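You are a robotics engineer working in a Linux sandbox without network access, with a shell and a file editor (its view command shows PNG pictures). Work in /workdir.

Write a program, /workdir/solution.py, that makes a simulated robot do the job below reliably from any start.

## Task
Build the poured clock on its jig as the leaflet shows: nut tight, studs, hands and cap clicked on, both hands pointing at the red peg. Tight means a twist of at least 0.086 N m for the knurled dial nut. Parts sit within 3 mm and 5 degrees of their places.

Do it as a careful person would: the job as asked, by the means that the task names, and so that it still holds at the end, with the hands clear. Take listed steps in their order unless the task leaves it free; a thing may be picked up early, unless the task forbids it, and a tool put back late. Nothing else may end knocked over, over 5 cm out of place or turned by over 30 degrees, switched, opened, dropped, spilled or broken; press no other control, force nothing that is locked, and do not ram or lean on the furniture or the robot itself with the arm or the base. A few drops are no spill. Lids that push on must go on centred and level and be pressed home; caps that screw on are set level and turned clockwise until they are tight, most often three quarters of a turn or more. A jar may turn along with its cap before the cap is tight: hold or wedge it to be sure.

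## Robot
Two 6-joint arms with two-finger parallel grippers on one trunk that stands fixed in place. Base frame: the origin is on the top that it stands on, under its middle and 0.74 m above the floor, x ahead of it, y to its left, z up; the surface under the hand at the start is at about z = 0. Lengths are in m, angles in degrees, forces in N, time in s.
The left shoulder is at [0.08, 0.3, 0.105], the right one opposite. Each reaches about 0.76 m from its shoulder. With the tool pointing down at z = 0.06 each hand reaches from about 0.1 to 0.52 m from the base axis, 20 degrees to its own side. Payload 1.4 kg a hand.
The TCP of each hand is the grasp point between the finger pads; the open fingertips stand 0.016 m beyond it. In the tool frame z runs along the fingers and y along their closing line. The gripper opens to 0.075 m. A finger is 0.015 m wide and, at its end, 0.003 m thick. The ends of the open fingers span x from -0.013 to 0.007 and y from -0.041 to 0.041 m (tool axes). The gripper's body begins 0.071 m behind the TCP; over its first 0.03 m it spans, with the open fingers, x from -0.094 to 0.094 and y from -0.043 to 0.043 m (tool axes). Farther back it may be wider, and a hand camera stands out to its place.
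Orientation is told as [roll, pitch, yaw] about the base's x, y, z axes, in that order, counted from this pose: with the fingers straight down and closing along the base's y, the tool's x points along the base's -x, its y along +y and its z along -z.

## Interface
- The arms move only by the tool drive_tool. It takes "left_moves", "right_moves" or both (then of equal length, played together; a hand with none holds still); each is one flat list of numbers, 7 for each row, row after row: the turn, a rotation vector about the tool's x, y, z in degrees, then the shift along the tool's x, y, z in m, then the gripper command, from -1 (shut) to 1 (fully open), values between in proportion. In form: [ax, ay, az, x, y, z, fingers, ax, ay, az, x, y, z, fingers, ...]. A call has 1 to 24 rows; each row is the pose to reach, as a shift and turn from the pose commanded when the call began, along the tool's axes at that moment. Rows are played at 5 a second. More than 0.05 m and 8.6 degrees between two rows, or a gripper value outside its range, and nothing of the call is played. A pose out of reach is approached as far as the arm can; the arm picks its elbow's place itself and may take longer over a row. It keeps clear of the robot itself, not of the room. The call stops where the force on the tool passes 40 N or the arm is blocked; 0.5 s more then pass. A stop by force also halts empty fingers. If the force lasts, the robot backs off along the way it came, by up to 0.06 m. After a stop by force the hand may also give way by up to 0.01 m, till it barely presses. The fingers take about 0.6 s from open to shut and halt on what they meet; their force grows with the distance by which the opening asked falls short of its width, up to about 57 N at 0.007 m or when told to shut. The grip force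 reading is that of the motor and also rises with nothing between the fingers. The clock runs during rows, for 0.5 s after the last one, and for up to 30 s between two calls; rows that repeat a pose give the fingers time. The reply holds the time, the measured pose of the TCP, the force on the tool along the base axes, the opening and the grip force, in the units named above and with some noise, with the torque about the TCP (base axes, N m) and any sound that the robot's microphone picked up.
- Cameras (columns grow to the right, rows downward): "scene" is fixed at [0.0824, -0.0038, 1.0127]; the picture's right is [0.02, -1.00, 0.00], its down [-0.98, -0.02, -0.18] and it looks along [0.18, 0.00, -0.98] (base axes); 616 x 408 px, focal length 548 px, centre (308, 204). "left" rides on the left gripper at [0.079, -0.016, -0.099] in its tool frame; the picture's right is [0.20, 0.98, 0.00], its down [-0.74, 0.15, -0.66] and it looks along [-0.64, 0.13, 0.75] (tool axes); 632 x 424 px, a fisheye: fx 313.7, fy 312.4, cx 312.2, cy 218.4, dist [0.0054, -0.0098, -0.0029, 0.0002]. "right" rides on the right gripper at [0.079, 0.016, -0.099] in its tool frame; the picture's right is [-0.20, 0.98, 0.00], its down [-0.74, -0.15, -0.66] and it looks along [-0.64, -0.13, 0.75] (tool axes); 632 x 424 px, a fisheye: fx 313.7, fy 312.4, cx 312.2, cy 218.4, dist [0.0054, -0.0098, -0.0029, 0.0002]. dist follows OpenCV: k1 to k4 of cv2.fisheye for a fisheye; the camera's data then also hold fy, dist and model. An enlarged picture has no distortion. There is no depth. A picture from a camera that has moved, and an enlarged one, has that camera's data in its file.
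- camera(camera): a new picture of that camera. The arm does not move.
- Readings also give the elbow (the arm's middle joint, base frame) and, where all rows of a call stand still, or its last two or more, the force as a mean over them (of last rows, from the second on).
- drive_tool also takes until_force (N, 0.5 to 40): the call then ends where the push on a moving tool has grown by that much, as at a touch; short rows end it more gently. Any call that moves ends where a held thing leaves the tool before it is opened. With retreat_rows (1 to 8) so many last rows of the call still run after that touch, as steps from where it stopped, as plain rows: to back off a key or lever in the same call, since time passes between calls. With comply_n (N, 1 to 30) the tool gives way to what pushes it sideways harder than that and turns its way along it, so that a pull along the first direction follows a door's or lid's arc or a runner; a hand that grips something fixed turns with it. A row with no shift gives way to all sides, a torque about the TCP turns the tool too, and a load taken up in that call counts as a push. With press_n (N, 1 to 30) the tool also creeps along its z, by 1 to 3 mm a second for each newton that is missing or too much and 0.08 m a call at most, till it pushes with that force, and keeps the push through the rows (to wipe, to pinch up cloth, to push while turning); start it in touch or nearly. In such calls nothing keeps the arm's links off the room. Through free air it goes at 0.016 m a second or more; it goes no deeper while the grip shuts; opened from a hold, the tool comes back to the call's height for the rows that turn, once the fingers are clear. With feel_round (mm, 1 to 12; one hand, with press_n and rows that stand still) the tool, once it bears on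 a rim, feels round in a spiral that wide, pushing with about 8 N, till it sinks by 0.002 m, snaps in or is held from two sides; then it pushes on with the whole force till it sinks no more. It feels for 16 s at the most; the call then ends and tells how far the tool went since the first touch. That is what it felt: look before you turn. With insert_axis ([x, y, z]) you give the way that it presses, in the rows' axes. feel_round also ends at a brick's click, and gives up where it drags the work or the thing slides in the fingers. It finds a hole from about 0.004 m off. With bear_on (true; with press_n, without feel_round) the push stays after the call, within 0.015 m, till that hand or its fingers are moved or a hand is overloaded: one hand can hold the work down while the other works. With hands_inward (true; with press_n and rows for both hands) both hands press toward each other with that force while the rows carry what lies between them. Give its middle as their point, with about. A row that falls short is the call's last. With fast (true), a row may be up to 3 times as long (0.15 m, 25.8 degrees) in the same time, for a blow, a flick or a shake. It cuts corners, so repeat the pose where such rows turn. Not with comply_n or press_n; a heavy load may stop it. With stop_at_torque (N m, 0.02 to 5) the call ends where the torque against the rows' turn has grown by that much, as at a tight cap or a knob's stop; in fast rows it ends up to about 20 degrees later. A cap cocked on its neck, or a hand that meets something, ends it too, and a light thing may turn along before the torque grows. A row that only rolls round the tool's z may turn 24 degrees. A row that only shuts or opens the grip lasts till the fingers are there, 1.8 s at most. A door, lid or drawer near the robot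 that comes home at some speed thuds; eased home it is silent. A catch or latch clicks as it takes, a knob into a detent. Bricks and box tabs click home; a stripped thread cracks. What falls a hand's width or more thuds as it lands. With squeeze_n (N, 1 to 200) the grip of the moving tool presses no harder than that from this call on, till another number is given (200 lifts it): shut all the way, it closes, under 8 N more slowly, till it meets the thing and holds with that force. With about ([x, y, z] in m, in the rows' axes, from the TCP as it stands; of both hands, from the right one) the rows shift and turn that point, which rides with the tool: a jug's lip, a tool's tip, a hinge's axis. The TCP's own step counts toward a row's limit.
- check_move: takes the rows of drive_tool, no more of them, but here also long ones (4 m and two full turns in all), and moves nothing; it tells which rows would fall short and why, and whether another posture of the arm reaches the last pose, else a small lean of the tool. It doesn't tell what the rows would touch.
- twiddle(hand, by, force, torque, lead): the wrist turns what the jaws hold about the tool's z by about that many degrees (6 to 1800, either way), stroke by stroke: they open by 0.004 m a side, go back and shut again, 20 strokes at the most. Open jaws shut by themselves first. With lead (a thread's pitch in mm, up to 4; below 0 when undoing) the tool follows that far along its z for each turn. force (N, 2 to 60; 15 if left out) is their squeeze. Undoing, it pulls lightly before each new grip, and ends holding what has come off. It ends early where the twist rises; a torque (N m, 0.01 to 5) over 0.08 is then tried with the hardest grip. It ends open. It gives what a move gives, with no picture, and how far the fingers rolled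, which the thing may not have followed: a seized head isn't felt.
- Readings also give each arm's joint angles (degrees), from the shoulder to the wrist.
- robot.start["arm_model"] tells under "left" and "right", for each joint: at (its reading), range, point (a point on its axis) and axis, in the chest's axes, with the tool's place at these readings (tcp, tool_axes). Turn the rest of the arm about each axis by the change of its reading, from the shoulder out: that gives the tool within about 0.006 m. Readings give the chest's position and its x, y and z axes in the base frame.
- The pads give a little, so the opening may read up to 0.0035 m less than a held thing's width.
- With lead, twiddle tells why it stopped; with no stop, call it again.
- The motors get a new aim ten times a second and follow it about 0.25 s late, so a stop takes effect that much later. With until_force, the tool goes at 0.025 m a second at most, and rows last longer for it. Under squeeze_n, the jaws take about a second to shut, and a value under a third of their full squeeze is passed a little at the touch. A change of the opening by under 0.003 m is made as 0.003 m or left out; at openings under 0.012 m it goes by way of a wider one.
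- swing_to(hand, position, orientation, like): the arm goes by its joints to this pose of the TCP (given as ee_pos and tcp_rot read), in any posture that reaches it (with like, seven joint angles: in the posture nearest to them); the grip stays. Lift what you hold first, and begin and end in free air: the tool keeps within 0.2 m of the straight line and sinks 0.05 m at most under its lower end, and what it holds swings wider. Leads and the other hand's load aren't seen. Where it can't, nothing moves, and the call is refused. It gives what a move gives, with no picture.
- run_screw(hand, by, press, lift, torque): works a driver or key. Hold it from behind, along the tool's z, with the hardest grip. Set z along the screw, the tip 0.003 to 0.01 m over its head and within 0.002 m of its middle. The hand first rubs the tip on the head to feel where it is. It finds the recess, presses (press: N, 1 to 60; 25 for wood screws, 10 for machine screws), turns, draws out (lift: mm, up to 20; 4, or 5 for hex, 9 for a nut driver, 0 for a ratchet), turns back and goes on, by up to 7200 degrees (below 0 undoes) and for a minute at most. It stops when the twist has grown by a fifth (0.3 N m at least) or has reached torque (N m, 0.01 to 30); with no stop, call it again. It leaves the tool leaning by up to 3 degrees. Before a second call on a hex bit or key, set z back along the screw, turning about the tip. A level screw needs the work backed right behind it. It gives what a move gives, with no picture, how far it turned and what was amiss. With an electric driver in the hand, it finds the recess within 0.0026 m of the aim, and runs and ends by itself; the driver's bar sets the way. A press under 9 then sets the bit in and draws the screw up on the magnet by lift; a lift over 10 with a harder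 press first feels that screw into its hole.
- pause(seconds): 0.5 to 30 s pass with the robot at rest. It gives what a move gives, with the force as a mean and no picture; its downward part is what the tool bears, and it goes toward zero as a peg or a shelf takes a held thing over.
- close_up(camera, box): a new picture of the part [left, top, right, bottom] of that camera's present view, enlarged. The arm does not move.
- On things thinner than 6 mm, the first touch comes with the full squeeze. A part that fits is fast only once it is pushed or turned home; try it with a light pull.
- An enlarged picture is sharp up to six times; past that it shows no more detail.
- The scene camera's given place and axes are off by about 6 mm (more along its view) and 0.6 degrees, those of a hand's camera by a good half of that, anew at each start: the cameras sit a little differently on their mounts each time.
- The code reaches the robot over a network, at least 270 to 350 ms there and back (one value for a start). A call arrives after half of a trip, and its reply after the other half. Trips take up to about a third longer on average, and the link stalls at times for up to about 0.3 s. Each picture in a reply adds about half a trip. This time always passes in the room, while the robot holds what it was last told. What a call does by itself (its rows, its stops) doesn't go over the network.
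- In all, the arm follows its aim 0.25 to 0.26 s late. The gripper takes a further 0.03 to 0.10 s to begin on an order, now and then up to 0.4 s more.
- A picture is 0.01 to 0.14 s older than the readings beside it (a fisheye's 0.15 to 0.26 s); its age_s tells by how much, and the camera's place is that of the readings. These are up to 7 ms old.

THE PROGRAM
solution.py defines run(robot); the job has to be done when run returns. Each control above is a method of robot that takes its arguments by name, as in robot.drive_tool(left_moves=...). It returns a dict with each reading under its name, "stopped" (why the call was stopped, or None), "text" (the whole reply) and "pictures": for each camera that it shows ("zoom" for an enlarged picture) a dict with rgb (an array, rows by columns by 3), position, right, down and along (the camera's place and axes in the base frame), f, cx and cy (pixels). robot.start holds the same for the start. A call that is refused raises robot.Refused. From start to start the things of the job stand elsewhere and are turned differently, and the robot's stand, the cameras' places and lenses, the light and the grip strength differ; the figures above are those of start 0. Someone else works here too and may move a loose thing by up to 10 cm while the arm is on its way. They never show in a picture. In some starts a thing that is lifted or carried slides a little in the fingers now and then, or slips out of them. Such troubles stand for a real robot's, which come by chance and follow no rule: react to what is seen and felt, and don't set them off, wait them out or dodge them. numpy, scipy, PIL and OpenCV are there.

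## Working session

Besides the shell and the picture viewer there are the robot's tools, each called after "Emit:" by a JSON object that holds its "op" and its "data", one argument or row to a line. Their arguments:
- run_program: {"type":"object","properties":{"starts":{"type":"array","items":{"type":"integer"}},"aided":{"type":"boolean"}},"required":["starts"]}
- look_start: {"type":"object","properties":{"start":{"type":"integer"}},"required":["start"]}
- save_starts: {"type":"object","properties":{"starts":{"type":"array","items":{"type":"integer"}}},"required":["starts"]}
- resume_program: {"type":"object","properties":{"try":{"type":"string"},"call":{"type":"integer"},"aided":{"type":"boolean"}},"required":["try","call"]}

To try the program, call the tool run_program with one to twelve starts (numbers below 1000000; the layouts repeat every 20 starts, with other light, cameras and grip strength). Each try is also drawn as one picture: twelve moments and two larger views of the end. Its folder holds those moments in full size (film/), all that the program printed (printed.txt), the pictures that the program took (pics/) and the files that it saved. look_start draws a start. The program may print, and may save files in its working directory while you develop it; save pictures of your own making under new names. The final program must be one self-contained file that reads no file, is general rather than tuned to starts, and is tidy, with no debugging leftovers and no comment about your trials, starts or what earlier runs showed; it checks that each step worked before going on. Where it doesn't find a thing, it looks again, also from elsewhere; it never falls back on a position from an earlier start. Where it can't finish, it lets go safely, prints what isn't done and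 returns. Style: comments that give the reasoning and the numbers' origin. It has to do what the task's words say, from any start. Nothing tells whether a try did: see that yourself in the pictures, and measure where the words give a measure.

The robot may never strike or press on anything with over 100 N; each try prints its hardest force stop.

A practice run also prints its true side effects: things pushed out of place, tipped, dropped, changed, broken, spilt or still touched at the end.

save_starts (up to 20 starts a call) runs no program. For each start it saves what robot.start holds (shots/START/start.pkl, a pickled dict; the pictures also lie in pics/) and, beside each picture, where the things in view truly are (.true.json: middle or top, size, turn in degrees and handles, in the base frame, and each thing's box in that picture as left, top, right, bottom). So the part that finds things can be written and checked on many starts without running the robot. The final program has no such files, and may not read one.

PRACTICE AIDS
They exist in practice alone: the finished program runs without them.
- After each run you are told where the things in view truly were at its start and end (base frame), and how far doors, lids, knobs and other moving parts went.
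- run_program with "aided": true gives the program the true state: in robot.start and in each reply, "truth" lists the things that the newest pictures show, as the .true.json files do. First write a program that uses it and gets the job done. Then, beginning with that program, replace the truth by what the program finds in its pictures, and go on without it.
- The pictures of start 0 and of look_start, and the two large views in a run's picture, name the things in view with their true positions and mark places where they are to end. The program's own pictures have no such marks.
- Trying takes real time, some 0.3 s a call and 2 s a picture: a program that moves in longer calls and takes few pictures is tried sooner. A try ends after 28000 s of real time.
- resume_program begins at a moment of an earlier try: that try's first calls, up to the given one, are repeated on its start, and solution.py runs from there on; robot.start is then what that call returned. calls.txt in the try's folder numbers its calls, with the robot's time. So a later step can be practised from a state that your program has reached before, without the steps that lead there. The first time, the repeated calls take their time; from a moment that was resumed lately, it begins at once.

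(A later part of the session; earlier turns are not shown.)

```bash
cd /workdir && sed -n 850,1300p solution.py
```

```text
    for pose in poses:
        _, pixels, normals = edges.outline(shape, pose, hidden_by)
        if len(pixels) < 12:
            continue
        thinned = slice(None, None, max(len(pixels) // 120, 1))
        middle = picture.project(pose.p)
        radius = reach * picture.focal[0] / length(pose.p - picture.pose.p)
        step = max(int(round(radius / 22)), 2)
        grid = np.arange(-(radius // step), radius // step + 1) * step
        shifts = np.stack(np.meshgrid(grid, grid), -1).reshape(-1, 2)
        shifts = shifts[np.linalg.norm(shifts, axis=1) <= radius]
        scores = edges.scores(pixels[thinned], normals[thinned], shifts, step * 0.8)
        ray = picture.pose.R @ picture.rays(middle + shifts[scores.argmax()])
        weighted = flat(ray * (rise ** 2 + 1e-4), ray[2])
        place = picture.pose.p + ray * (weighted @ (pose.p - picture.pose.p)) / (weighted @ ray)
        found.append(((scores.max() - CHANCE / 2) * len(pixels), Pose(place, pose.R)))
    return [pose for _, pose in sorted(found, key=lambda entry: -entry[0])]


FAR_REACHES = (40, 30, 20, 14, 9, 6, 4, 3, 2.5)  # pixels within which an edge is sought, round after round


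def refine(views, shape, pose, spread, hidden_by=(), reaches=FAR_REACHES[4:], frame=np.eye(3)):
    """Least squares of a shape's pose on the edges of one or more pictures; returns (score, pose).

    spread: how far the pose may be off, in degrees about and mm along the axes of frame.
    """
    basis = np.vstack([np.c_[frame, 0 * frame], np.c_[0 * frame, frame]]) * np.array(spread, float)
    first, state = pose, np.zeros(6)
    for reach in reaches:
        rows = []
        for edges in views:
            points, pixels, normals = edges.outline(shape, pose, hidden_by)
            if len(points) < 6:
                continue
            offsets, weights = edges.offsets(pixels, normals, reach)
            motions = [np.radians(np.cross(b[:3], points - pose.p)) + b[3:] * MM for b in basis.T]
            slope = [100 * np.sum((edges.picture.project(points + 0.01 * m) - pixels) * normals, 1) for m in motions]
            rows.append(np.c_[np.transpose(slope), offsets, weights])
        if not rows:
            return 0.0, pose
        rows, step = np.vstack(rows), np.zeros(6)
        slope, offsets, weights = rows[:, :6], rows[:, 6], rows[:, 7]
        for _ in range(6):
            # Neighbouring points err together, so each counts as if good to 2 pixels only.
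            trust = weights / (1 + ((offsets - slope @ step) / (0.3 * reach)) ** 2) ** 2 / 2.0 ** 2
            step = np.linalg.solve(slope.T * trust @ slope + np.eye(6), slope.T * trust @ offsets - state)
        state += step
        pose = nudged(first, basis @ state)
    outlines = [(edges, *edges.outline(shape, pose, hidden_by)[1:]) for edges in views]
    total = sum(len(pixels) * edges.scores(pixels, normals, np.zeros((1, 2)), 0.7)[0]
                for edges, pixels, normals in outlines if len(pixels))
    return float(total / max(sum(len(pixels) for _, pixels, _ in outlines), 12)), pose


def explained(edges, shape, score, pose, hidden_by):
    """How much edge a fit explains. The score alone would take a stud with its stem up for an upright one."""
    return (score - CHANCE) * len(edges.outline(shape, pose, hidden_by)[1])


def fit(edges, shape, poses, reach, spread, hidden_by=()):
    """The best (score, pose) of a shape in one picture, starting from rough poses that are good to reach."""
    starts = search(edges, shape, poses, reach, hidden_by, spread[5] / spread[3])
    fits = [refine([edges], shape, pose, spread, hidden_by) for pose in starts[:5]]
    return max(fits, key=lambda entry: explained(edges, shape, *entry, hidden_by), default=(0.0, poses[0]))


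# ---------------------------------------------------------------- the parts (mm, measured in close-ups)

def oblong(x0, x1, y0, y1):
    return [(x0, y0), (x1, y0), (x1, y1), (x0, y1)]


def drum(radius, bottom, top, x=0, y=0):
    return x, y, [(radius, bottom), (radius, top)]


# The outline of the two fingers, fully open: the tip's far edge on the inner face, and the outer edge on the camera's side.
FINGER = Shape(spacing=0.4, lines=[
    [(x, side * (37.5 + out), z) for x, out, z in points] for side in (1, -1) for points in (
        [(5.6, 0, 15.7), (-4.4, 0, 16), (-15.7, 0, 4.6)],
        [(6, 1.2, 16), (6, 2.1, 16.1), (6, 2.8, 15.2), (6, 5.3, 1), (6, 6.4, -5)])])

# Every part's frame has its origin on its axis, at its underside (a stud's: under its head).
STUD_HOLES = [(60.2, 0), (0, 60.2), (-60.2, 0), (0, -60.2)]
PEG_RADIUS = 79.3
FACE = Shape([drum(89.9, 0, 5)], rings=[(x, y, radius, 5) for x, y in [(0, 0), (PEG_RADIUS, 0)] + STUD_HOLES
                                      for radius in (4.3, 7.4)])
FACE_RADIUS = FACE.bounds[1, 0]
HOLE = Shape(rings=[(0, 0, 4.3, 0), (0, 0, 7.4, 0)], spacing=0.5)
# From the bottom up: the threaded bush, the hour pipe, the minute arbor and the cap's pin, each with a chamfer.
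SHAFT_PROFILE = [(4, 16), (4, 33.2), (3.3, 34), (2.75, 34), (2.75, 40.6), (2, 41.7), (1.8, 41.7), (1.8, 48.6),
                 (1.25, 49.5), (1, 49.5), (1, 53.7), (0.45, 54.5)]
MOVEMENT = Shape([(0, 0, SHAFT_PROFILE)], cushion=(28, 16, 2.5), spacing=0.8)
SHAFT = Shape([(0, 0, SHAFT_PROFILE)], spacing=0.4)
JIG = Shape([drum(7.8, 18, 38, x, y) for x in (50, -50) for y in (50, -50)]
            + [(PEG_RADIUS, 0, [(3, 18), (3, 42), (1.5, 46)])],
            [(oblong(-89.8, 89.8, -74.6, 74.6), 0, 18)]
            + [(oblong(-33, 33, *sorted((29 * s, 33 * s))), 18, 26) for s in (1, -1)]
            + [(oblong(*sorted((29 * t, 33 * t)), *sorted((14 * s, 29 * s))), 18, 26) for s in (1, -1) for t in (1, -1)],
            spacing=2)
WASHER = Shape([drum(14, 0, 4)], rings=[(0, 0, 4.55, 4)], spacing=0.7)
NUT = Shape([drum(10.8, 0, 8)], rings=[(0, 0, 4.35, 8)], spacing=0.7)
CAP = Shape([(0, 0, [(6.1, 0), (6.1, 7.8), (5, 9.1), (3, 10)])], spacing=0.5)
# The crease under the cap's dome and its bore tell which end is up, but are too dark to be seen between the fingers.
BORE = Shape(rings=[(0, 0, 1.2, 0)], spacing=0.4)
CAP_ENDS = Shape([(0, 0, [(6.05, 0), (6.05, 7.9), (4.6, 9.1), (1.5, 10)])], rings=[(0, 0, 1.2, 0)], spacing=0.5)
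STUD = Shape([(0, 0, [(3, -4.6), (4, -3.3), (4, 0), (7, 0), (7, 7.7), (5.4, 9), (1.6, 9.9)])], spacing=0.5)
HOUR, MINUTE = (Shape([drum(7.5, 0, 7.6)], [([(6.5, -3), (waist, -half), (tip, 0), (waist, half), (6.5, 3)], 0, 2)],
                      [(0, 0, bore, 7.6)], spacing=0.7)
                for waist, half, tip, bore in [(32.2, 5.5, 45.8, 2.95), (47.6, 4, 67.6, 2.05)])
# The parts board: its rack for the studs, and the rests and pins of the washer, the two hands and the nut.
RACK_HOLES = [(-80, y) for y in (95, 53, 11, -31)]
BOARD = Shape([drum(10, 9, 16, -20, 0), drum(3, 16, 21, -20, 0), drum(2.8, 9, 15, -75, -85)]
              + [drum(5.8, 9, 16, x, y) for x, y in [(46, 0), (78, 0), (21, -54), (68, -54)]]
              + [drum(1.5, 16, 21, x, y) for x, y in [(46, 0), (21, -54)]],
              [(oblong(-104.8, 104.8, -129.8, 129.8), 0, 9), (oblong(-94, -66, -46, 110), 9, 17.5)],
              [(x, y, 5, 17.5) for x, y in RACK_HOLES], spacing=2.5)
# Kept clear: the plate that each arm stands on, and the leaflet and the clothes past the board's far edge.
FOOT = Shape(blocks=[(oblong(-42, 42, -108, 108), 0, 35)], spacing=50)
BEYOND = Shape(blocks=[(oblong(25, 900, -900, 900), 0, 75)], spacing=500)


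# ---------------------------------------------------------------- the survey

# Views for the right hand, mirrored for the left: x, y, z (m), then yaw, lean and roll (degrees). They cover the
# table and vary every joint. The fingertips stay over 90 mm high, as the arms are not calibrated yet.
SURVEY = [(0.33, -0.25, 0.12, 0, 25, 0), (0.33, -0.27, 0.13, 0, 0, -25), (0.28, -0.31, 0.12, -85, 0, 0),
          (0.25, -0.33, 0.15, -85, 30, 0), (0.21, -0.38, 0.15, 0, 0, 0), (0.20, -0.20, 0.15, 0, 0, 0),
          (0.29, -0.25, 0.11, 0, 0, 0), (0.30, -0.22, 0.12, 90, 0, 0), (0.26, -0.20, 0.15, 100, 30, 0),
          (0.30, 0.0, 0.115, 110, 5, 0), (0.31, 0.02, 0.12, 50, 30, 0), (0.29, 0.0, 0.115, 0, 5, 0),
          (0.28, -0.02, 0.115, -45, 0, 0)]


def view_pose(arm, x, y, z, yaw, lean, roll):
    flip = -arm.side
    return Pose([x, flip * y, z], tool_axes(flip * yaw, lean, flip * roll))


def park(arm):
    arm.travel(view_pose(arm, 0.22, -0.42, 0.12, -30, 15, 0), FULL_OPENING)


def tour(cell):
    """Pictures of the whole table, by one arm after the other."""
    pictures = []
    for arm in sorted(cell.arms.values(), key=lambda arm: abs(arm.pose.p[1])):
        for view in SURVEY:
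            arm.travel(view_pose(arm, *view), FULL_OPENING, shake=0.3)
            pictures.append(arm.picture())
        park(arm)
    return pictures


def calibrate(cell, pictures):
    """Calibrate both arms on the table's own marks, and put the pictures' cameras where they truly were."""
    own = {hand: [picture for picture in pictures if picture.hand == hand] for hand in HANDS}
    tracks = tracks_between(pictures, masks := {hand: hand_mask(own[hand]) for hand in HANDS})
    miss = adjust_bundle(pictures, {hand: arm.model for hand, arm in cell.arms.items()}, tracks)
    if miss > 1:  # SIFT places a point to about 0.2 pixels
        raise Trouble("the survey pictures do not agree")
    for hand, arm in cell.arms.items():
        arm.aim, arm.mask, arm.table = None, masks[hand], table_tint(own[hand], masks[hand])
        # The TCP's reading is off by a constant millimetre or so, which the camera's given place does not share.
        system = np.vstack([np.c_[picture.read.R, np.eye(3)] for picture in own[hand]])
        offsets = np.concatenate([picture.given.p - picture.read.p for picture in own[hand]])
        arm.mount.p, arm.bias = np.split(np.linalg.lstsq(system, offsets, rcond=None)[0], 2)
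        views = [Edges(arm.close_up(arm.pose @ [0, side * 0.0385, 0.01], 0.014)) for side in (1, -1)]
        tool = views[0].picture.tool
        score, fingers = refine(views, FINGER, tool, [0.1, 0.1, 0.1, 3, 3, 3], reaches=FAR_REACHES[1:])
        if score < SEEN:
            raise Trouble(f"the {hand} fingers are not seen")
        arm.fix = tool.inv() @ fingers
        for picture in own[hand]:
            picture.tool = picture.pose @ arm.eye.inv()


# ---------------------------------------------------------------- finding things

# Colours as log brightness, log red/green and log green/blue, counted from the table's own colour, which takes
# out the light and the camera's cast. Each entry: the mean as measured in pictures, and a generous spread.
TINT = np.array([[1 / 3, 1 / 3, 1 / 3], [1, -1, 0], [0, 1, -1]], np.float32)
WOOD = (-0.28, 0.19, 0.17), (0.35, 0.08, 0.09)
GREY = (0.15, -0.10, -0.18), (0.35, 0.06, 0.08)
WHITE = (0.65, -0.10, -0.16), (0.35, 0.07, 0.10)
BLACK = (-1.05, -0.09, -0.21), (0.40, 0.08, 0.12)
RED = (-0.50, 0.86, -0.06), (0.50, 0.30, 0.20)
BLUE = (-0.05, -0.70, -0.40), (0.45, 0.35, 0.20)
YELLOW = (-0.02, 0.08, 0.86), (0.30, 0.12, 0.25)
BRASS = (-0.55, 0.13, 0.70), (0.45, 0.12, 0.28)


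class Kind:
    """A kind of thing: how it looks, how it can rest and how it is held (mm, degrees, N).

    cut: the height in its own frame whose section shows best from above; level: about where that lies over the table.
    hold: its width between the pads, the fingertips' height over its underside, and the squeeze.
    period: the turn after which it looks the same (0: it is round).
    mark: a colour and points that have it, where the outline leaves open which way it faces.
    rest: the height at which it always lies; tilts: the angles at which it can also come to rest.
    """

    def __init__(self, name, shape, colour, cut, level, hold=(0, 0, 0), period=0, mark=None, rest=None, tilts=(), count=1):
        self.name, self.shape, self.colour, self.cut, self.level = name, shape, colour, cut * MM, level * MM
        self.width, self.tips, self.squeeze = hold[0] * MM, hold[1] * MM, hold[2]
        self.period, self.mark, self.rest, self.tilts, self.count = period, mark, rest, tilts, count
        self.middle = UP * shape.bounds[:, 2].mean()

    def resting(self, place, R):
        """The pose with these axes in which it rests on place, its middle straight above."""
        return Pose(place - flat(R @ self.middle, (self.shape.points @ R[2]).min()), R)


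PEG_MARK = RED, [(PEG_RADIUS, 0, z) for z in range(26, 44, 3)]
RACK_MARK = WOOD, [(x, y, 17.5) for x in (-90, -70) for y in range(-40, 110, 10)]
RING_MARK = RED, [np.array([PEG_RADIUS, 0, 5]) + 5.8 * heading(angle) for angle in range(0, 360, 45)]
# The washer is rubber and is squeezed lightly; what gets pressed home is held hard, so that it does not slide.
KINDS = {kind.name: kind for kind in [
    Kind("jig", JIG, WOOD, 17, 18, period=360, mark=PEG_MARK, rest=0),
    Kind("board", BOARD, GREY, 8, 12, period=360, mark=RACK_MARK, rest=0),
    Kind("face", FACE, BLUE, 4, 36, (25.5, 2.2, 35), period=360, mark=RING_MARK, rest=31),
    Kind("movement", MOVEMENT, BLACK, 13, 18, (56, 4, 30), period=90),
    Kind("washer", WASHER, RED, 3, 18, (28, 0.4, 10)),
    Kind("minute hand", MINUTE, YELLOW, 1, 18, (15, 2.5, 45), period=360),
    Kind("hour hand", HOUR, YELLOW, 1, 18, (15, 2.5, 45), period=360),
    Kind("nut", NUT, BRASS, 7, 12, (21.6, 2, 30), tilts=[90]),
    Kind("stud", STUD, WHITE, 4, 18, (14, 2, 45), tilts=[48, 90, 180], count=4),
    Kind("cap", CAP, BLACK, 5, 12, (12.2, 2, 45), tilts=[90, 180])]}
DIAL = Kind("face", FACE, BLUE, 4, 43, period=360, mark=RING_MARK, rest=38)  # the face as it lies on the jig


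class Thing:
    """A thing and where it is."""

    def __init__(self, kind, pose, floor=0.0, shape=None):
        self.kind, self.shape, self.pose = kind, shape or kind.shape, pose
        self.floor = floor  # the height of what it rests on
        self.held = None  # its pose in the tool frame while it is held

    @property
    def middle(self):
        return self.pose @ self.kind.middle


def tilt_of(pose):
    return float(np.degrees(np.arccos(np.clip(pose.R[2, 2], -1, 1))))


def quarter_of(pose):
    """The tilt in whole quarter turns; up to 55 degrees the hand can lean far enough to take a thing as upright."""
    return 0 if tilt_of(pose) < 55 else 90 if tilt_of(pose) < 135 else 180


def gaps(points, things):
    """How far each point lies from the table and from the things, up to 12 mm."""
    nearest = np.array(np.minimum(points[..., 2], 0.012))
    for thing in things:
        local, (low, high) = thing.pose.inv() @ points, thing.shape.bounds
        near = np.all((local > low - 0.012) & (local < high + 0.012), -1)
        if near.any():
            nearest[near] = np.minimum(nearest[near], thing.shape.distance(local[near]))
    return nearest


def floors_at(kind, place, things):
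    """The heights of the surfaces on which this kind could rest at place."""
    if kind.rest is not None:
        return [kind.rest * MM]
    radius = -kind.shape.bounds[0, 0] * (1.3 if kind.shape is MOVEMENT else 0.6)
    spots = flat(place) + radius * np.array([np.zeros(3)] + [heading(angle) for angle in range(0, 360, 30)])
    heights = np.arange(-0.25, 60, 0.5) * MM
    solid = gaps(spots[:, None] + heights[:, None] * UP, things) < 0
    return np.unique((solid * (heights + 0.25 * MM)).max(1))


def rack_holes(board):
    return [board.pose @ (np.array([x, y, 17.5]) * MM) for x, y in RACK_HOLES]


def upright_poses(kind, place, R, things):
    """The poses in which this kind could stand on place: a stud may also have its stem in a hole of the rack."""
    holes = [hole for thing in things if thing.shape is BOARD and kind.shape is STUD for hole in rack_holes(thing)]
    return [kind.resting(place, R)] + [Pose(place) for hole in holes if length(hole - place) < 6 * MM]


CELL = 1.5 * MM
GRID = np.stack(np.meshgrid(np.arange(0.07, 0.50, CELL), np.arange(-0.58, 0.52, CELL), [0.0], indexing="ij"), -1)[:, :, 0]


def tints(picture):
    return np.log(picture.rgb.astype(np.float32) + 8) @ TINT.T


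def likeness(tint, colour):
    mean, spread = np.array(colour, np.float32)
    return np.exp(-0.5 * (((tint - mean) / spread) ** 2).sum(-1))


def table_tint(pictures, mask):
    """The table fills most of the ground that one hand's survey pictures show, so its tint is their median."""
    seen = [(tints(picture), picture.project(GRID[::4, ::4])) for picture in pictures]
    return np.median(np.vstack([sample(tint, pixels)[sample(mask, pixels) > 0] for tint, pixels in seen]), 0)


class Overview:
    """Plain pictures from several places, taken together. roofs: faces, which hide what lies under their rim.

    Whatever is derived from a picture is large, so it is made when it is needed rather than kept.
    """

    def __init__(self, pictures, arms, roofs):
        self.pictures, self.arms, self.roofs = pictures, arms, [face.middle for face in roofs]
        self.edges = functools.lru_cache(8)(Edges)

    def sight(self, picture, points):
        """The pixels of an (n, m, 3) array of points, and a weight for how well the picture shows them."""
        pixels, away = picture.project(points).astype(np.float32), points - picture.pose.p
        in_view = cv2.remap(self.arms[picture.hand].mask, pixels, None, cv2.INTER_NEAREST)
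        weight = in_view * (away[..., 2] / np.sum(away ** 2, -1)) ** 2
        for roof in self.roofs:
            crossing = picture.pose.p + away * (roof[2] - picture.pose.p[2]) / away[..., 2:]
            weight *= (points[..., 2] > roof[2] - 4 * MM) | (np.linalg.norm(crossing - roof, axis=-1) > FACE_RADIUS)
        return pixels, weight.astype(np.float32)

    def votes(self, points, colour):
        """How far the pictures agree that each point has this colour (0 to 1); a lone far sight counts little."""
        total, weights = 0.0, 2.0
        for picture in self.pictures:
            pixels, weight = self.sight(picture, points)
            total += weight * sample(likeness(tints(picture) - self.arms[picture.hand].table, colour), pixels)
            weights += weight
        return total / weights

    def candidates(self, kind, level, shade):
        """Poses at which the kind's colour, darker by shade, fills its outline and stops there, with that contrast."""
        votes = self.votes(GRID + UP * level, (np.subtract(kind.colour[0], [shade, 0, 0]), kind.colour[1]))
        band = 5 * MM
        half = int((np.linalg.norm(kind.shape.points[:, :2], axis=1).max() + band) / CELL) + 1
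        patch = GRID[:2 * half + 1, :2 * half + 1] - GRID[half, half] + UP * kind.cut
        turns = [turn(UP * yaw) for yaw in np.arange(0, 1 if kind.shape is FACE else kind.period or 1, 5)]
        best, which, found = np.full(votes.shape, -1.0), np.zeros(votes.shape, int), []
        for index, R in enumerate(turns):
            distance = kind.shape.distance(patch @ R)
            inside, around = distance < 0, (distance > CELL) & (distance < band)
            contrast = cv2.filter2D(votes, -1, (inside / inside.sum() - around / around.sum()).astype(np.float32))
            best, which = np.maximum(best, contrast), np.where(contrast > best, index, which)
        for _ in range(kind.count + 3):
            peak = np.unravel_index(best.argmax(), best.shape)
            found.append((float(best[peak]), Pose(GRID[peak] + UP * level, turns[which[peak]])))
            best[np.linalg.norm(GRID - GRID[peak], axis=-1) < max(0.7 * half * CELL, 0.011)] = -1
        return [(contrast, pose) for contrast, pose in found if contrast > 0.4 * found[0][0] or contrast > 0.2]

    def facing(self, kind, pose):
        """The pose turned so that the kind's mark lies where its colour shows."""
        colour, points = kind.mark
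        turns = np.arange(0, 360, 2 if kind.shape is FACE else 180)
        poses = [pose @ Pose(R=turn(UP * yaw)) for yaw in turns]
        marks = np.array([turned @ (np.array(points) * MM) for turned in poses])
        return poses[self.votes(marks, colour).mean(1).argmax()]

    def fallen(self, face, views, pose):
        """The (score, pose) of the face at any height and slant: after a slip it may lean on its stand or the jig."""
        for _ in range(3):
            pose = self.facing(face, refine(views, FACE, pose, [8, 8, 3, 8, 8, 8], reaches=FAR_REACHES)[1])
        return refine(views, FACE, pose, [3] * 6)

    def outlined(self, kind, rough, floors):
        """The score and the thing that fit the five best pictures, given a rough pose and what it may rest on."""
        weights = np.ravel([self.sight(picture, rough.p[None, None])[1] for picture in self.pictures])
        views = [self.edges(self.pictures[i]) for i in np.argsort(-weights)[:5] if weights[i] > 0]
        heights = floors_at(kind, rough.p, floors)
        guesses = [(pose, z) for z in heights for pose in upright_poses(kind, flat(rough.p, z), rough.R, floors)]
        slant = 4 * (kind.shape is MOVEMENT)  # it is wide enough to lean on the board's edge, by about 9 degrees
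        if slant and len(heights) > 1:
            guesses += [(kind.resting(flat(rough.p, heights[0]), turn(9 * heading(way)) @ rough.R), heights[0])
                        for way in range(0, 360, 45)]
        spread = [slant, slant, 5 * bool(kind.period), 5, 5, 0.3 + slant]
        score, pose, z = max(((*refine(views, kind.shape, pose, spread), z) for pose, z in guesses), key=lambda f: f[0])
        if kind is KINDS["face"]:
            free_score, free = self.fallen(kind, views, pose)
            if free_score > max(score + 0.12, 0.45):
                return free_score, Thing(kind, free, z)
        if tilt_of(pose) < 3:
            pose = Pose(pose.p, turn(UP * bearing(pose.R[:, 0])))
            pose = pose.moved(UP * (min((guess.p[2] for guess, _ in guesses), key=lambda h: abs(h - pose.p[2])) - pose.p[2]))
        return score, Thing(kind, pose, z)

    def find(self, kind, known, levels):
        """Things of this kind beside the known ones, likeliest first: by colour, then by their outlines.

        levels: the (height, shade) at which to search.
        """
        found = []
        for level in levels:
            for contrast, rough in self.candidates(kind, *level):
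                if kind.mark:
                    rough = self.facing(kind, Pose(flat(rough.p, kind.rest * MM), rough.R))
                score, thing = self.outlined(kind, rough, [other for other in known if other.kind.rest is not None])
                found.append((score + contrast, thing))
        things = []
        for score, thing in sorted(found, key=lambda entry: -entry[0]):
            alike = [other for other in known + things if other.kind.colour is kind.colour]
            cut = thing.pose @ (UP * kind.cut)
            column = np.array([flat(cut, z) for z in np.arange(max(cut[2] - 3 * MM, 2 * MM), cut[2] + 0.02, 2 * MM)])
            if score > 0.35 and gaps(column, alike).min() > MM:
                things.append(thing)
        return things


class Posture:
    """Fits a part that can tumble to a steep and a flat close-up. A verdict is (evidence, both scores, pose)."""

    def __init__(self, thing, views, hidden_by):
        self.kind, self.views, self.hidden_by = thing.kind, views, hidden_by
        self.shape = CAP_ENDS if thing.shape is CAP else thing.shape
        self.place = flat(thing.middle, thing.floor)

    def tipped(self, tilt):
        yaws = range(0, 360 if tilt % 180 else 1, 15)
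        return [self.kind.resting(self.place, turn(UP * yaw) @ turn([0, tilt, 0])) for yaw in yaws]

    def verdict(self, poses, free=False):
        """free: the tilt is fitted too, and the flat view tells how far along the steep one's line of sight it lies."""
        steep, low = self.views
        spread = [8 * free, 8 * free, 10, 3, 3, 0]
        score, pose = fit(steep, self.shape, poses, 10 * MM, spread, self.hidden_by)
        sight = unit(pose.p - steep.picture.pose.p)
        along = [pose.moved(sight * way * MM) for way in (range(-12, 13, 3) if free else [0])]
        low_score, other = fit(low, self.shape, along, (2.5 if free else 4) * MM, spread[:5] + [1.5], self.hidden_by)
        evidence = (explained(steep, self.shape, score, pose, self.hidden_by)
                    + explained(low, self.shape, low_score, other, self.hidden_by))
        for edges, fitted in ((steep, pose), (low, other)):
            # The cap's outline is nearly the same either way up, so a bore that should be in sight counts for much.
            if self.shape is CAP_ENDS and unit(fitted.p - edges.picture.pose.p) @ fitted.R[:, 2] > 0.35:
                bore_score, _ = refine([edges], BORE, fitted, [0, 0, 0, 0.2, 0.2, 0.2], reaches=FAR_REACHES[-3:])
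                evidence += 200 * (bore_score - SEEN)
        if free:
            ways = np.linalg.lstsq(np.c_[sight, unit(low.picture.pose.p - other.p)], other.p - pose.p, rcond=None)[0]
            pose = pose.moved(sight * ways[0])
        return evidence, score, low_score, pose

    def on_floor(self, things):
        """The best verdict among the ways in which it rests on a level floor."""
        choices = [[pose] for pose in upright_poses(self.kind, self.place, np.eye(3), things)]
        for poses in map(self.tipped, self.kind.tilts):
            choices += [poses[i:i + 4] for i in range(0, len(poses), 4)]
        return max(map(self.verdict, choices), key=lambda verdict: verdict[0])

    def anyhow(self):
        """The best verdict at any tilt and height, as it may lean on something or be caught in a hole."""
        poses = [pose for tilt in range(0, 181, 15) for pose in self.tipped(tilt)]
```

```bash
cd /workdir && sed -n 1300,1740p solution.py
```

```text
        poses = [pose for tilt in range(0, 181, 15) for pose in self.tipped(tilt)]
        likely = []
        for edges in self.views:
            fits = [refine([edges], self.shape, pose, [10, 10, 10, 3, 3, 0], self.hidden_by, FAR_REACHES[3:])
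                    for pose in search(edges, self.shape, poses, 13 * MM, self.hidden_by)[:40]]
            fits.sort(key=lambda entry: -explained(edges, self.shape, *entry, self.hidden_by))
            likely += [self.kind.resting(self.place, pose.R) for _, pose in fits[:5]]
        return max((self.verdict([pose], free=True) for pose in likely + poses[:1]), key=lambda verdict: verdict[0])


# ---------------------------------------------------------------- choosing a grip

YAWS = range(-180, 180, 15)
TIP_CORNERS = np.array([[TIP_NEAR, 0, TIP_Z], [TIP_FAR, 0, TIP_Z]])
# For turning a part over: the point of the pads that takes it, and the middle of the round side that they take.
PAD, WAIST = TIP_CORNERS.mean(0) - 2.7 * MM * UP, 3.9 * MM * UP
LET_GO = 8 * MM  # how much wider than a part the fingers open to leave it


@functools.lru_cache(None)
def hand_points(opening):
    """Points on the fingers' edges and ends, close enough not to miss a pin, on the camera and on the body's far side."""
    points = []
    for up in np.r_[0, 2, 4:54:3, 54:70.1:1.5] * MM:
        far, thickness = finger_section(up)
        rim = (far, TIP_NEAR) if up > 0.02 else np.linspace(far, TIP_NEAR, 4 + int(up / 0.005))
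        points += [(x, side * (opening / 2 + out), TIP_Z - up) for x in rim for side in (1, -1)
                   for out in np.linspace(0, thickness, 2 + int(thickness / 0.007))]
    points += [(x, y, z) for x, _, z in GRIPPER[3:5] for y in np.linspace(-0.03, 0.03, 13)]
    points += [(-0.096, y, z) for y in np.linspace(-0.043, 0.043, 13) for z in np.arange(-0.11, -0.055, 0.004)]
    return np.array(points)


def tips_at(point, yaw, lean):
    """The tool pose whose fingertips cross the upright through point, with their lower corner level with it."""
    R = tool_axes(yaw, lean)
    near, far = TIP_CORNERS @ R.T
    crossing = far + (near - far) * (0.5 + 0.43 * np.sin(np.radians(lean)))
    return Pose(point - flat(crossing, min(near[2], far[2])), R)


def off_floor(pose, floor):
    """The tool pose, raised as far as the fingertips need to clear a floor."""
    return pose.moved(UP * max(floor + 1.2 * MM - (pose @ TIP_CORNERS)[:, 2].min(), 0))


def upright_grips(thing):
    """(cost, tool pose, opening) of the grips in which an upright thing can be mounted.

    A lean of 16 degrees suits the arms' reach best. A hand's hub sits firmly between the pads only at multiples of
    45 degrees to its blade; the fingers should keep off the blade, and the camera should see it.
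    """
    kind = thing.kind
    if thing.shape is FACE:
        yield from face_grips(thing)
        return
    yaws = {0: dict.fromkeys(YAWS, 0), 90: dict.fromkeys(range(0, 360, 90), 0),
            360: {-45: 0, 0: 0.3, 45: 0.8, 135: 1, -135: 1, 180: 1, 90: 3, -90: 3}}[kind.period]
    for yaw, lean in itertools.product(yaws, (16, 8, 24, 0, 32, -12)):
        cost = abs(lean - 16) / 6 + yaws[yaw]
        for extra, gap in ((0, 12 * MM), (3, 7 * MM)):
            yield cost + extra, thing.pose @ tips_at(UP * kind.tips, yaw, lean), kind.width + gap


def face_grips(face):
    """The face is far wider than the jaws. One fingertip's corner goes into a stud hole, the other takes the rim."""
    lean, opening, depth = 35, 31 * MM, 5 * MM - face.kind.tips
    slope = np.tan(np.radians(lean))
    for hole, side in itertools.product(range(0, 360, 90), (90, -90)):
        R = tool_axes(hole + side, lean)
        # The corner is shifted so that the part of it that dips under the surface lies in the middle of the hole.
        corner = (heading(hole) * (0.062 + opening / 2) + UP * face.kind.tips
                  - heading(hole + side) * depth * (1 / slope - slope) / 2)
        yield 0, face.pose @ Pose(corner - R @ TIP_CORNERS[0], R), opening


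def centred(thing, tool, pose):
    """A gripped thing's pose, shifted into the middle between the pads; only the face is not held round its axis."""
    across = tool.R[:, 1]
    return pose.moved(across * (across @ (tool.p - pose @ WAIST)) * (thing.shape is not FACE))


def pad_grips(thing, yaws, leans):
    """(cost, tool pose, opening) of grips that take a thing round its waist, however it rests."""
    for yaw, lean, (cost, gap) in itertools.product(yaws, leans, ((0, 12 * MM), (3, 7 * MM))):
        R = tool_axes(yaw, lean)
        yield cost, off_floor(Pose(thing.pose @ WAIST - R @ PAD, R), thing.floor), thing.kind.width + gap


def turning_grips(thing, back=(-32, -28, -24, -20), forth=(36, 40, 44, 48)):
    """Grips from which leaning the hand the other way turns the thing toward upright.

    The fingers' far corners touch the table at a lean of -37 degrees, and the camera at 52.
    """
    if tilt_of(thing.pose) > 135:
        return list(pad_grips(thing, YAWS, (*back, *forth)))
    top = bearing(thing.pose.R[:, 2])
    return [*pad_grips(thing, [top], back), *pad_grips(thing, [top + 180], forth)]


def carrying_grips(thing):
    """Grips that only have to move a thing. The jaws swing a lying one round if they meet it askew."""
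    if not thing.kind.tilts:
        return upright_grips(thing)
    return [(cost + 6 * abs(grip.R[:, 1] @ thing.pose.R[:, 2]), grip, opening)
            for cost, grip, opening in pad_grips(thing, YAWS, (0, 16, -16, -24, -32))]


def cheapest(options):
    """The options whose first entry, their cost, is finite, in order of that cost."""
    return sorted((option for option in options if option[0] < np.inf), key=lambda option: option[0])


class Planner:
    """Rates the poses of one arm among the things as they stand now."""

    def __init__(self, arm, things):
        self.arm, self.things, self.costs, self.reachable = arm, things, {}, {}

    @staticmethod
    def key(pose):
        return (*np.round(pose.p / (2 * MM)), *np.round(pose.R[:, :2].ravel() * 30))

    def cost(self, pose, opening):
        """0 with 4 mm of room and 10 degrees to every joint's limit, more with less, infinite without."""
        key = (*self.key(pose), opening)
        if key not in self.costs:
            self.costs[key] = np.inf
            # The fingertips are meant to be near their floor, so their room is taken 4 mm higher. The rest of
            # the hand is not, and it is given twice the room.
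            points = hand_points(opening)
            tips = points[:, 2] > TIP_Z - 0.012
            touching, higher = gaps(np.array([pose @ points, pose @ points + 4 * MM * UP]), self.things)
            room = min(higher[tips].min(), touching[~tips].min() / 2 + MM)
            if touching.min() > 0 and room > 0.8 * MM and touching[points[:, 2] < -0.02].min() > 3 * MM:
                slack = min(self.arm.slack(pose), self.arm.slack(pose.moved(UP * 0.025)))
                twist = wrap(bearing(np.cross(pose.R[:, 1], UP)) - bearing(self.arm.outward(pose.p)))
                # The robot holds the camera about 50 mm off the arm's upright axis.
                inward = max(0.075 - min(length(self.arm.outward(p)) for p in pose @ GRIPPER), 0)
                if slack > 1 and (covered := length(self.arm.aside(pose))) < 0.029:
                    self.costs[key] = (2 * max(4 - room / MM, 0) + 0.3 * max(10 - slack, 0) + abs(twist) / 90
                                       + 150 * (inward + covered))
        return self.costs[key]

    def can_reach(self, pose):
        key = self.key(pose)
        if key not in self.reachable:
            self.reachable[key] = self.arm.can_reach(pose)
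        return self.reachable[key]

    def plan(self, thing, grips, goals):
        """The cheapest (grip, opening, goal, tool pose there) that is clear at both ends, or None.

        goals gives (cost, pose of the thing) for each way that the thing may be held.
        """
        starts = [(extra + self.cost(grip, opening), grip, opening) for extra, grip, opening in grips]
        best, least = None, np.inf
        for cost, grip, opening in cheapest(starts):
            held = grip.inv() @ thing.pose
            for more, goal in cheapest(goals(held) if cost < least else []):
                if cost + more >= least:
                    break
                end = goal @ held.inv()
                total = cost + more + self.cost(end, thing.kind.width + LET_GO)
                if total < least - 0.1 and self.can_reach(grip) and self.can_reach(end):
                    best, least = (grip, opening, goal, end), total
        return best


# ---------------------------------------------------------------- the things on the table

class Bench:
    """Keeps track of the things, and finds, turns and takes the loose ones."""

    def __init__(self, cell):
        self.cell = cell
        self.fixed = []  # the jig, the board and what is mounted
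        self.loose = {}  # by name: the sightings, likeliest first
        self.keep_out = []
        self.stand = None  # where the face last lay level
        self.awkward = []  # places at which no useful grip was found
        self.doubtful = []  # places at which the fingers have shut on nothing
        pictures = tour(cell)
        calibrate(cell, pictures)
        self.sort_out(pictures)

    def mounted(self, name):
        return [thing for thing in self.fixed if thing.kind.name == name]

    def others(self, thing=None):
        """All things but this one, without the unlikely sightings."""
        likely = [other for name, seen in self.loose.items() for other in seen[:KINDS[name].count - len(self.mounted(name))]]
        return [other for other in self.fixed + likely if other is not thing]

    def hiding(self, thing):
        return [other for other in self.others(thing) if other.kind.name != "board" or thing.floor > 0]

    def follow(self, overview, kind):
        """Find the jig or the board. If it has been moved since it was last seen, what is mounted has gone along."""
        riders = [thing for thing in self.fixed if (thing.shape is BOARD) == (kind.shape is BOARD)]
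        seen = overview.find(kind, [], [(kind.level, 0)])[:1]
        if not riders:
            self.fixed += seen
            return
        before = self.mounted(kind.name)[0].pose
        fits = [overview.outlined(kind, pose, []) for pose in [before] + [thing.pose for thing in seen]]
        score, now = fits[-1] if fits[-1][0] > fits[0][0] + 0.05 else fits[0]
        if score < CHANCE and kind is DIAL:
            raise Lost("the clock is not seen to sit on its jig")
        if score > CHANCE and length(flat(now.pose.p - before.p)) > 3 * MM:
            angle = bearing(now.pose.R[:, 0]) - bearing(before.R[:, 0])
            motion = about(before.p, UP * angle).moved(flat(now.pose.p - before.p))
            for thing in riders:
                thing.pose = motion @ thing.pose

    def sort_out(self, pictures):
        """Find all that is not mounted yet. Once the face is on, it hides the jig and is looked for in its stead."""
        overview, self.loose = Overview(pictures, self.cell.arms, self.cell.roofs), {}
        for kind in (DIAL if self.mounted("face") else KINDS["jig"], KINDS["board"]):
            self.follow(overview, kind)
        for name, kind in KINDS.items():
            if kind.width and len(self.mounted(name)) < kind.count:
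                # What has slipped from the fingers may lie on the mounted face, or on the table in the shade.
                levels = [(kind.level, 0)] + [(0.048, 0)] * len(self.mounted("face"))
                levels += [(0.006, 0.45)] * (kind.shape not in (FACE, MOVEMENT))
                self.loose[name] = overview.find(kind, self.others(), levels)
        self.keep_out = [Thing(None, Pose(flat(arm.model.point[0])), shape=FOOT) for arm in self.cell.arms.values()]
        for board in self.mounted("board"):
            self.keep_out.append(Thing(None, Pose([(board.pose @ BOARD.points)[:, 0].max(), 0, 0]), shape=BEYOND))

    def look_round(self):
        self.sort_out(tour(self.cell))

    def the(self, name):
        """The jig, the board or a part that is mounted."""
        if not self.mounted(name):
            self.look_round()
        if not self.mounted(name):
            raise Trouble(f"the {name} is nowhere to be seen")
        return self.mounted(name)[0]

    def planner(self, arm, thing):
        return Planner(arm, self.others(thing) + self.keep_out)

    def use(self, hand):
        """This arm, with the other one out of its way."""
        other = self.cell.arms["left" if hand == "right" else "right"]
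        if other.side * other.pose.p[1] < 0.35:
            park(other)
        return self.cell.arms[hand]

    # ------------------------------------------------------------ looking

    def look(self, arm, things, margin):
        """A close-up of as much of the things as lies near the hand."""
        if arm.load is not None:
            arm.load.pose = arm.pose @ arm.load.held
        points = np.vstack([thing.pose @ thing.shape.points for thing in things])
        distance = np.linalg.norm(points - arm.pose.p, axis=1)
        return Edges(arm.close_up(points[distance < max(0.085, np.percentile(distance, 20))], margin + 2 * MM))

    def spot(self, arm, thing, reach, sure=False, yaws=(0,)):
        """Measure a resting thing anew and return the score. Unless it is sure to be there, it is lost if it is not seen."""
        edges, tilted = self.look(arm, [thing], reach), tilt_of(thing.pose) > 0.01
        aslant = tilted and not thing.kind.tilts
        # In a flat view, a slight error of the camera's height would pass for a long shift along the floor.
        grazing = unit(edges.picture.pose.p - thing.pose.p)[2] < 0.3
        spread = [2 * aslant, 2 * aslant, 3 * bool(thing.kind.period or tilted), 3, 3, 1.0 * (aslant or grazing)]
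        poses = [about(thing.pose.p, UP * yaw) @ thing.pose for yaw in yaws]
        score, pose = fit(edges, thing.shape, poses, reach, spread, self.hiding(thing))
        if score < SEEN and not sure:
            raise Lost(f"the {thing.kind.name} is not where it was seen")
        if score > CHANCE:
            thing.pose = pose
        return score

    def face_toward(self, arm, thing, lean, beyond=0.0):
        """Bring the camera to a clear view of a thing; the more the hand leans, the flatter is the view.

        beyond: how far the fingertips stand past the thing, so that they hide less of it.
        """
        planner = self.planner(arm, thing)
        over, views = flat(thing.middle, (thing.pose @ thing.shape.points)[:, 2].max() + 0.015), []
        for yaw, other_lean, lift in itertools.product(YAWS, range(-16, 45, 12), (0, 0.025)):
            pose = tips_at(over + heading(yaw) * beyond + UP * lift, yaw, other_lean)
            sight = np.linspace(over - 0.018 * UP, pose @ arm.eye.p, 40)[3:]
            hidden = gaps(sight, planner.things).min() < 2 * MM
            views.append((abs(other_lean - lean) / 6 + 12 * hidden + 120 * lift + planner.cost(pose, 0.05), pose))
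        view = next((pose for _, pose in cheapest(views) if arm.can_reach(pose)), None)
        if view is None:
            raise Lost(f"the {thing.kind.name} is out of reach")
        arm.travel(view, FULL_OPENING if thing.kind.width > 0.025 else 0.05)

    def posture(self, arm, thing):
        """Find how a part rests that can tumble. A view from above places it; a flat one shows which end is up."""
        views = []
        for lean in (8, 44):
            self.face_toward(arm, thing, lean)
            views.append(self.look(arm, [thing], 10 * MM))
        # The two scores of a true fit mostly add up to 1.3 or more; chance on the face's swirls stays under 1.
        posture = Posture(thing, views, self.hiding(thing))
        evidence, *scores, pose = posture.on_floor(self.fixed)
        if sum(scores) < 1.3:
            free = posture.anyhow()
            # The white ring round an empty hole of the face passes for a stud that is sunk into it.
            if free[0] > 1.25 * evidence and gaps(free[3] @ WAIST, self.fixed) > MM:
                _, *scores, pose = free
                lowest = (pose @ thing.shape.points)[:, 2].min()
                thing.floor = min(floors_at(thing.kind, pose.p, self.fixed), key=lambda z: abs(z - lowest))
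        if min(scores) < CHANCE or sum(scores) < 1:
            raise Lost(f"the {thing.kind.name} is not where it was seen")
        thing.pose = pose

    def examine(self, arm, thing):
        """Go and see in close-ups whether a sighting is true, and how the thing rests."""
        kind = thing.kind
        if kind.tilts:
            self.posture(arm, thing)
        else:
            self.face_toward(arm, thing, 8)
            self.spot(arm, thing, 10 * MM, yaws=(0, -5, 5) if kind.period else (0,))
        if any(length(flat(other.middle - thing.middle)) < 0.7 * kind.width for other in self.mounted(kind.name)):
            raise Lost(f"that {kind.name} is mounted already")
        if thing.shape is FACE and (self.stand is None or tilt_of(thing.pose) < 0.01):
            self.stand = thing.pose

    def locate(self, name):
        """The arm for a thing of this name, and the thing as it rests now; looks round again if none is seen."""
        def doubt(thing):
            return sum(length(thing.middle - place) < 0.01 for place in self.doubtful)
        for _ in range(3):
            for thing in sorted(self.loose[name], key=doubt):
                arm = self.use("left" if thing.pose.p[1] > 0.14 or name == "face" else "right")
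                try:
                    self.examine(arm, thing)
                    return arm, thing
                except Lost:
                    self.loose[name].remove(thing)
            self.look_round()
        raise Trouble(f"the {name} is nowhere to be seen")

    def check_hold(self, arm, edges=None, hidden_by=()):
        """Measure how the load sits in the fingers. If it has slid, it has gone down and swung about the pads."""
        thing = arm.load
        edges = edges or self.look(arm, [thing], 4 * MM)
        tool = edges.picture.tool
        before, across = centred(thing, tool, tool @ thing.held), unit(flat(tool.R[:, 1]))
        frame, spread = np.column_stack([np.cross(across, UP), across, UP]), [1.5, 1.5, 1, 0.4, 0.3, 0.3]
        score, pose = refine([edges], thing.shape, before, spread, hidden_by, frame=frame)
        if thing.shape in (HOUR, MINUTE):  # a hand can also spin, which only its blade shows
            spun = [refine([edges], thing.shape, pose @ Pose(R=turn(UP * spin)), spread, hidden_by, frame=frame)
                    for spin in range(-18, 19, 3)]
            score, pose = max(spun, key=lambda entry: explained(edges, thing.shape, *entry, hidden_by))
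        if score < 0.68 + 0.07 * bool(thing.kind.period):
            slid = [(about(tool @ PAD, swing * across) @ pose).moved(-UP * drop * MM)
                    for swing in range(-30, 31, 6) for drop in np.arange(-2, 7, 0.5)]
            fits = [refine([edges], thing.shape, start, spread, hidden_by, frame=frame)
                    for start in search(edges, thing.shape, slid, 0, hidden_by)[:3]]
            if thing.kind.period:  # the face also sags and a hand rolls, which moves their far edges a long way
                loose = [3, 3, 2, 1, 1, 3] if thing.shape is FACE else [3, 3, 3, 1, 0.3, 1]
                fits.append(refine([edges], thing.shape, before, loose, hidden_by, FAR_REACHES, frame))
            other_score, other = max(fits, key=lambda entry: entry[0], default=(0, pose))
            if other_score > max(score + (0.04 if thing.kind.period else 0.1), SEEN):
                score, pose = other_score, other
        thing.held = tool.inv() @ pose
        thing.pose = tool @ thing.held

    # ------------------------------------------------------------ taking and leaving

    def grip(self, arm, thing, grip, opening, square=True):
        """Shut the fingers on the thing, looking at it again on the way down. square: the pads meet it squarely."""
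        kind, local = thing.kind, thing.pose.inv() @ grip
        hover = 8 * MM + min((thing.pose @ thing.shape.points)[:, 2].max() - (grip @ TIP_CORNERS)[:, 2].min(), 0.014)
        aside = arm.aside(grip)
        arm.travel(grip.moved(UP * hover + aside), opening, shake=0.3)
        self.spot(arm, thing, 5 * MM, sure=aside.any())  # the face's rim may hide it from here
        grip = thing.pose @ local
        arm.go(grip.moved(UP * (hover - 3 * MM) + aside), shake=0.3)
        arm.go(grip.moved(-UP * 0.5 * MM), stride=2 * MM, touch=True, shake=0.3)
        if arm.pose.p[2] < grip.p[2] - 0.8 * MM:  # from so low a grip the fingertips would meet the seat first
            arm.go(grip.moved(UP * (grip.p[2] - arm.pose.p[2] - 0.5 * MM)), touch=True, shake=0.3)
        if arm.pose.p[2] - grip.p[2] > 2.2 * MM:
            arm.blocked.append(grip)
            raise Lost(f"the fingers do not get down to the {kind.name}")
        arm.set_fingers(0, 7, squeeze_n=kind.squeeze)
        if not -5 * MM < arm.width - kind.width < 4 * MM:
            arm.set_fingers(opening, 4)
            arm.blocked.append(grip)
            self.doubtful.append(thing.middle)
            raise Lost(f"the fingers have missed the {kind.name}")
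        thing.pose = centred(thing, arm.pose, thing.pose)
        # The pads give by about 1 mm; a small part that keeps them wider apart and looks wrong has swung round.
        if square and self.spot(arm, thing, 2 * MM, sure=True) < SEEN and kind.tilts and arm.width > kind.width - 0.6 * MM:
            arm.set_fingers(opening, 4)
            raise Stuck(f"the {kind.name} is pinched askew")
        arm.load, thing.held = thing, arm.pose.inv() @ thing.pose

    def take(self, arm, thing, grip, opening, square=True):
        self.grip(arm, thing, grip, opening, square)
        self.loose[thing.kind.name].remove(thing)
        arm.go(arm.pose.moved(UP * 0.014 + arm.aside(arm.pose)), stride=3.5 * MM)
        if square:
            self.check_hold(arm)

    def release(self, arm):
        """Stop pressing, open the fingers a little and rise off the thing."""
        thing = arm.load
        arm.go(arm.pose, touch=True)
        thing.pose, arm.load = arm.pose @ thing.held, None
        arm.set_fingers(0.031 if thing.shape is FACE else thing.kind.width + LET_GO, 4)
        arm.go(arm.pose.moved(UP * 0.022), stride=6 * MM)

    def clear_places(self, arm, thing):
        """The places nearest to a thing that are level and bare all round it, and where a hand can lean any way."""
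        places, things = GRID[::20, ::20].reshape(-1, 3), self.others(thing) + self.keep_out
        places = [p for p in places if 0.19 < length(arm.outward(p)) < 0.33 and -0.48 < p[1] * -arm.side < 0.02
                  and p[0] > 0.12 and length(p) > 0.175 and all(length(p - spot) > 0.04 for spot in self.awkward)]
        size = np.linalg.norm(thing.shape.points[:, :2], axis=1).max() + 0.016
        around, found = np.array([heading(angle) * size * part for angle in YAWS for part in (0.3, 0.65, 1)]), []
        for place in sorted(places, key=lambda p: length(p - thing.pose.p)):
            for z in (0, BOARD.blocks[0][2]):
                discs = np.array([flat(place, level) + around for level in (z - MM, z + MM, DIAL.level - MM)])
                under, *over = gaps(discs, things)
                if np.min(over) > 0 > under.max():
                    found.append(flat(place, z))
        return found[:10]

    def resting_goals(self, arm, thing, tilt, planner):
        """For Planner.plan: poses in which to set a thing down, so that it settles at this tilt.

        A stud stands safely only in the rack. Anything that is still to be turned needs room for the next grip.
        """
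        kind = thing.kind
        if kind.shape is FACE:  # it goes back on its stand, turned a good way toward the peg
            missing = bearing(self.the("jig").pose.R[:, 0]) - bearing(self.stand.R[:, 0])
            return lambda held: [(abs(wrap(missing - angle)) / 20, about(self.stand.p, UP * angle) @ self.stand)
                                 for angle in YAWS]
        holes = [hole for hole in rack_holes(self.the("board")) if gaps(hole + 4 * MM * UP, self.others(thing)) > 2 * MM]
        in_rack = kind.shape is STUD and tilt == 0
        places = holes if in_rack else self.clear_places(arm, thing)
```

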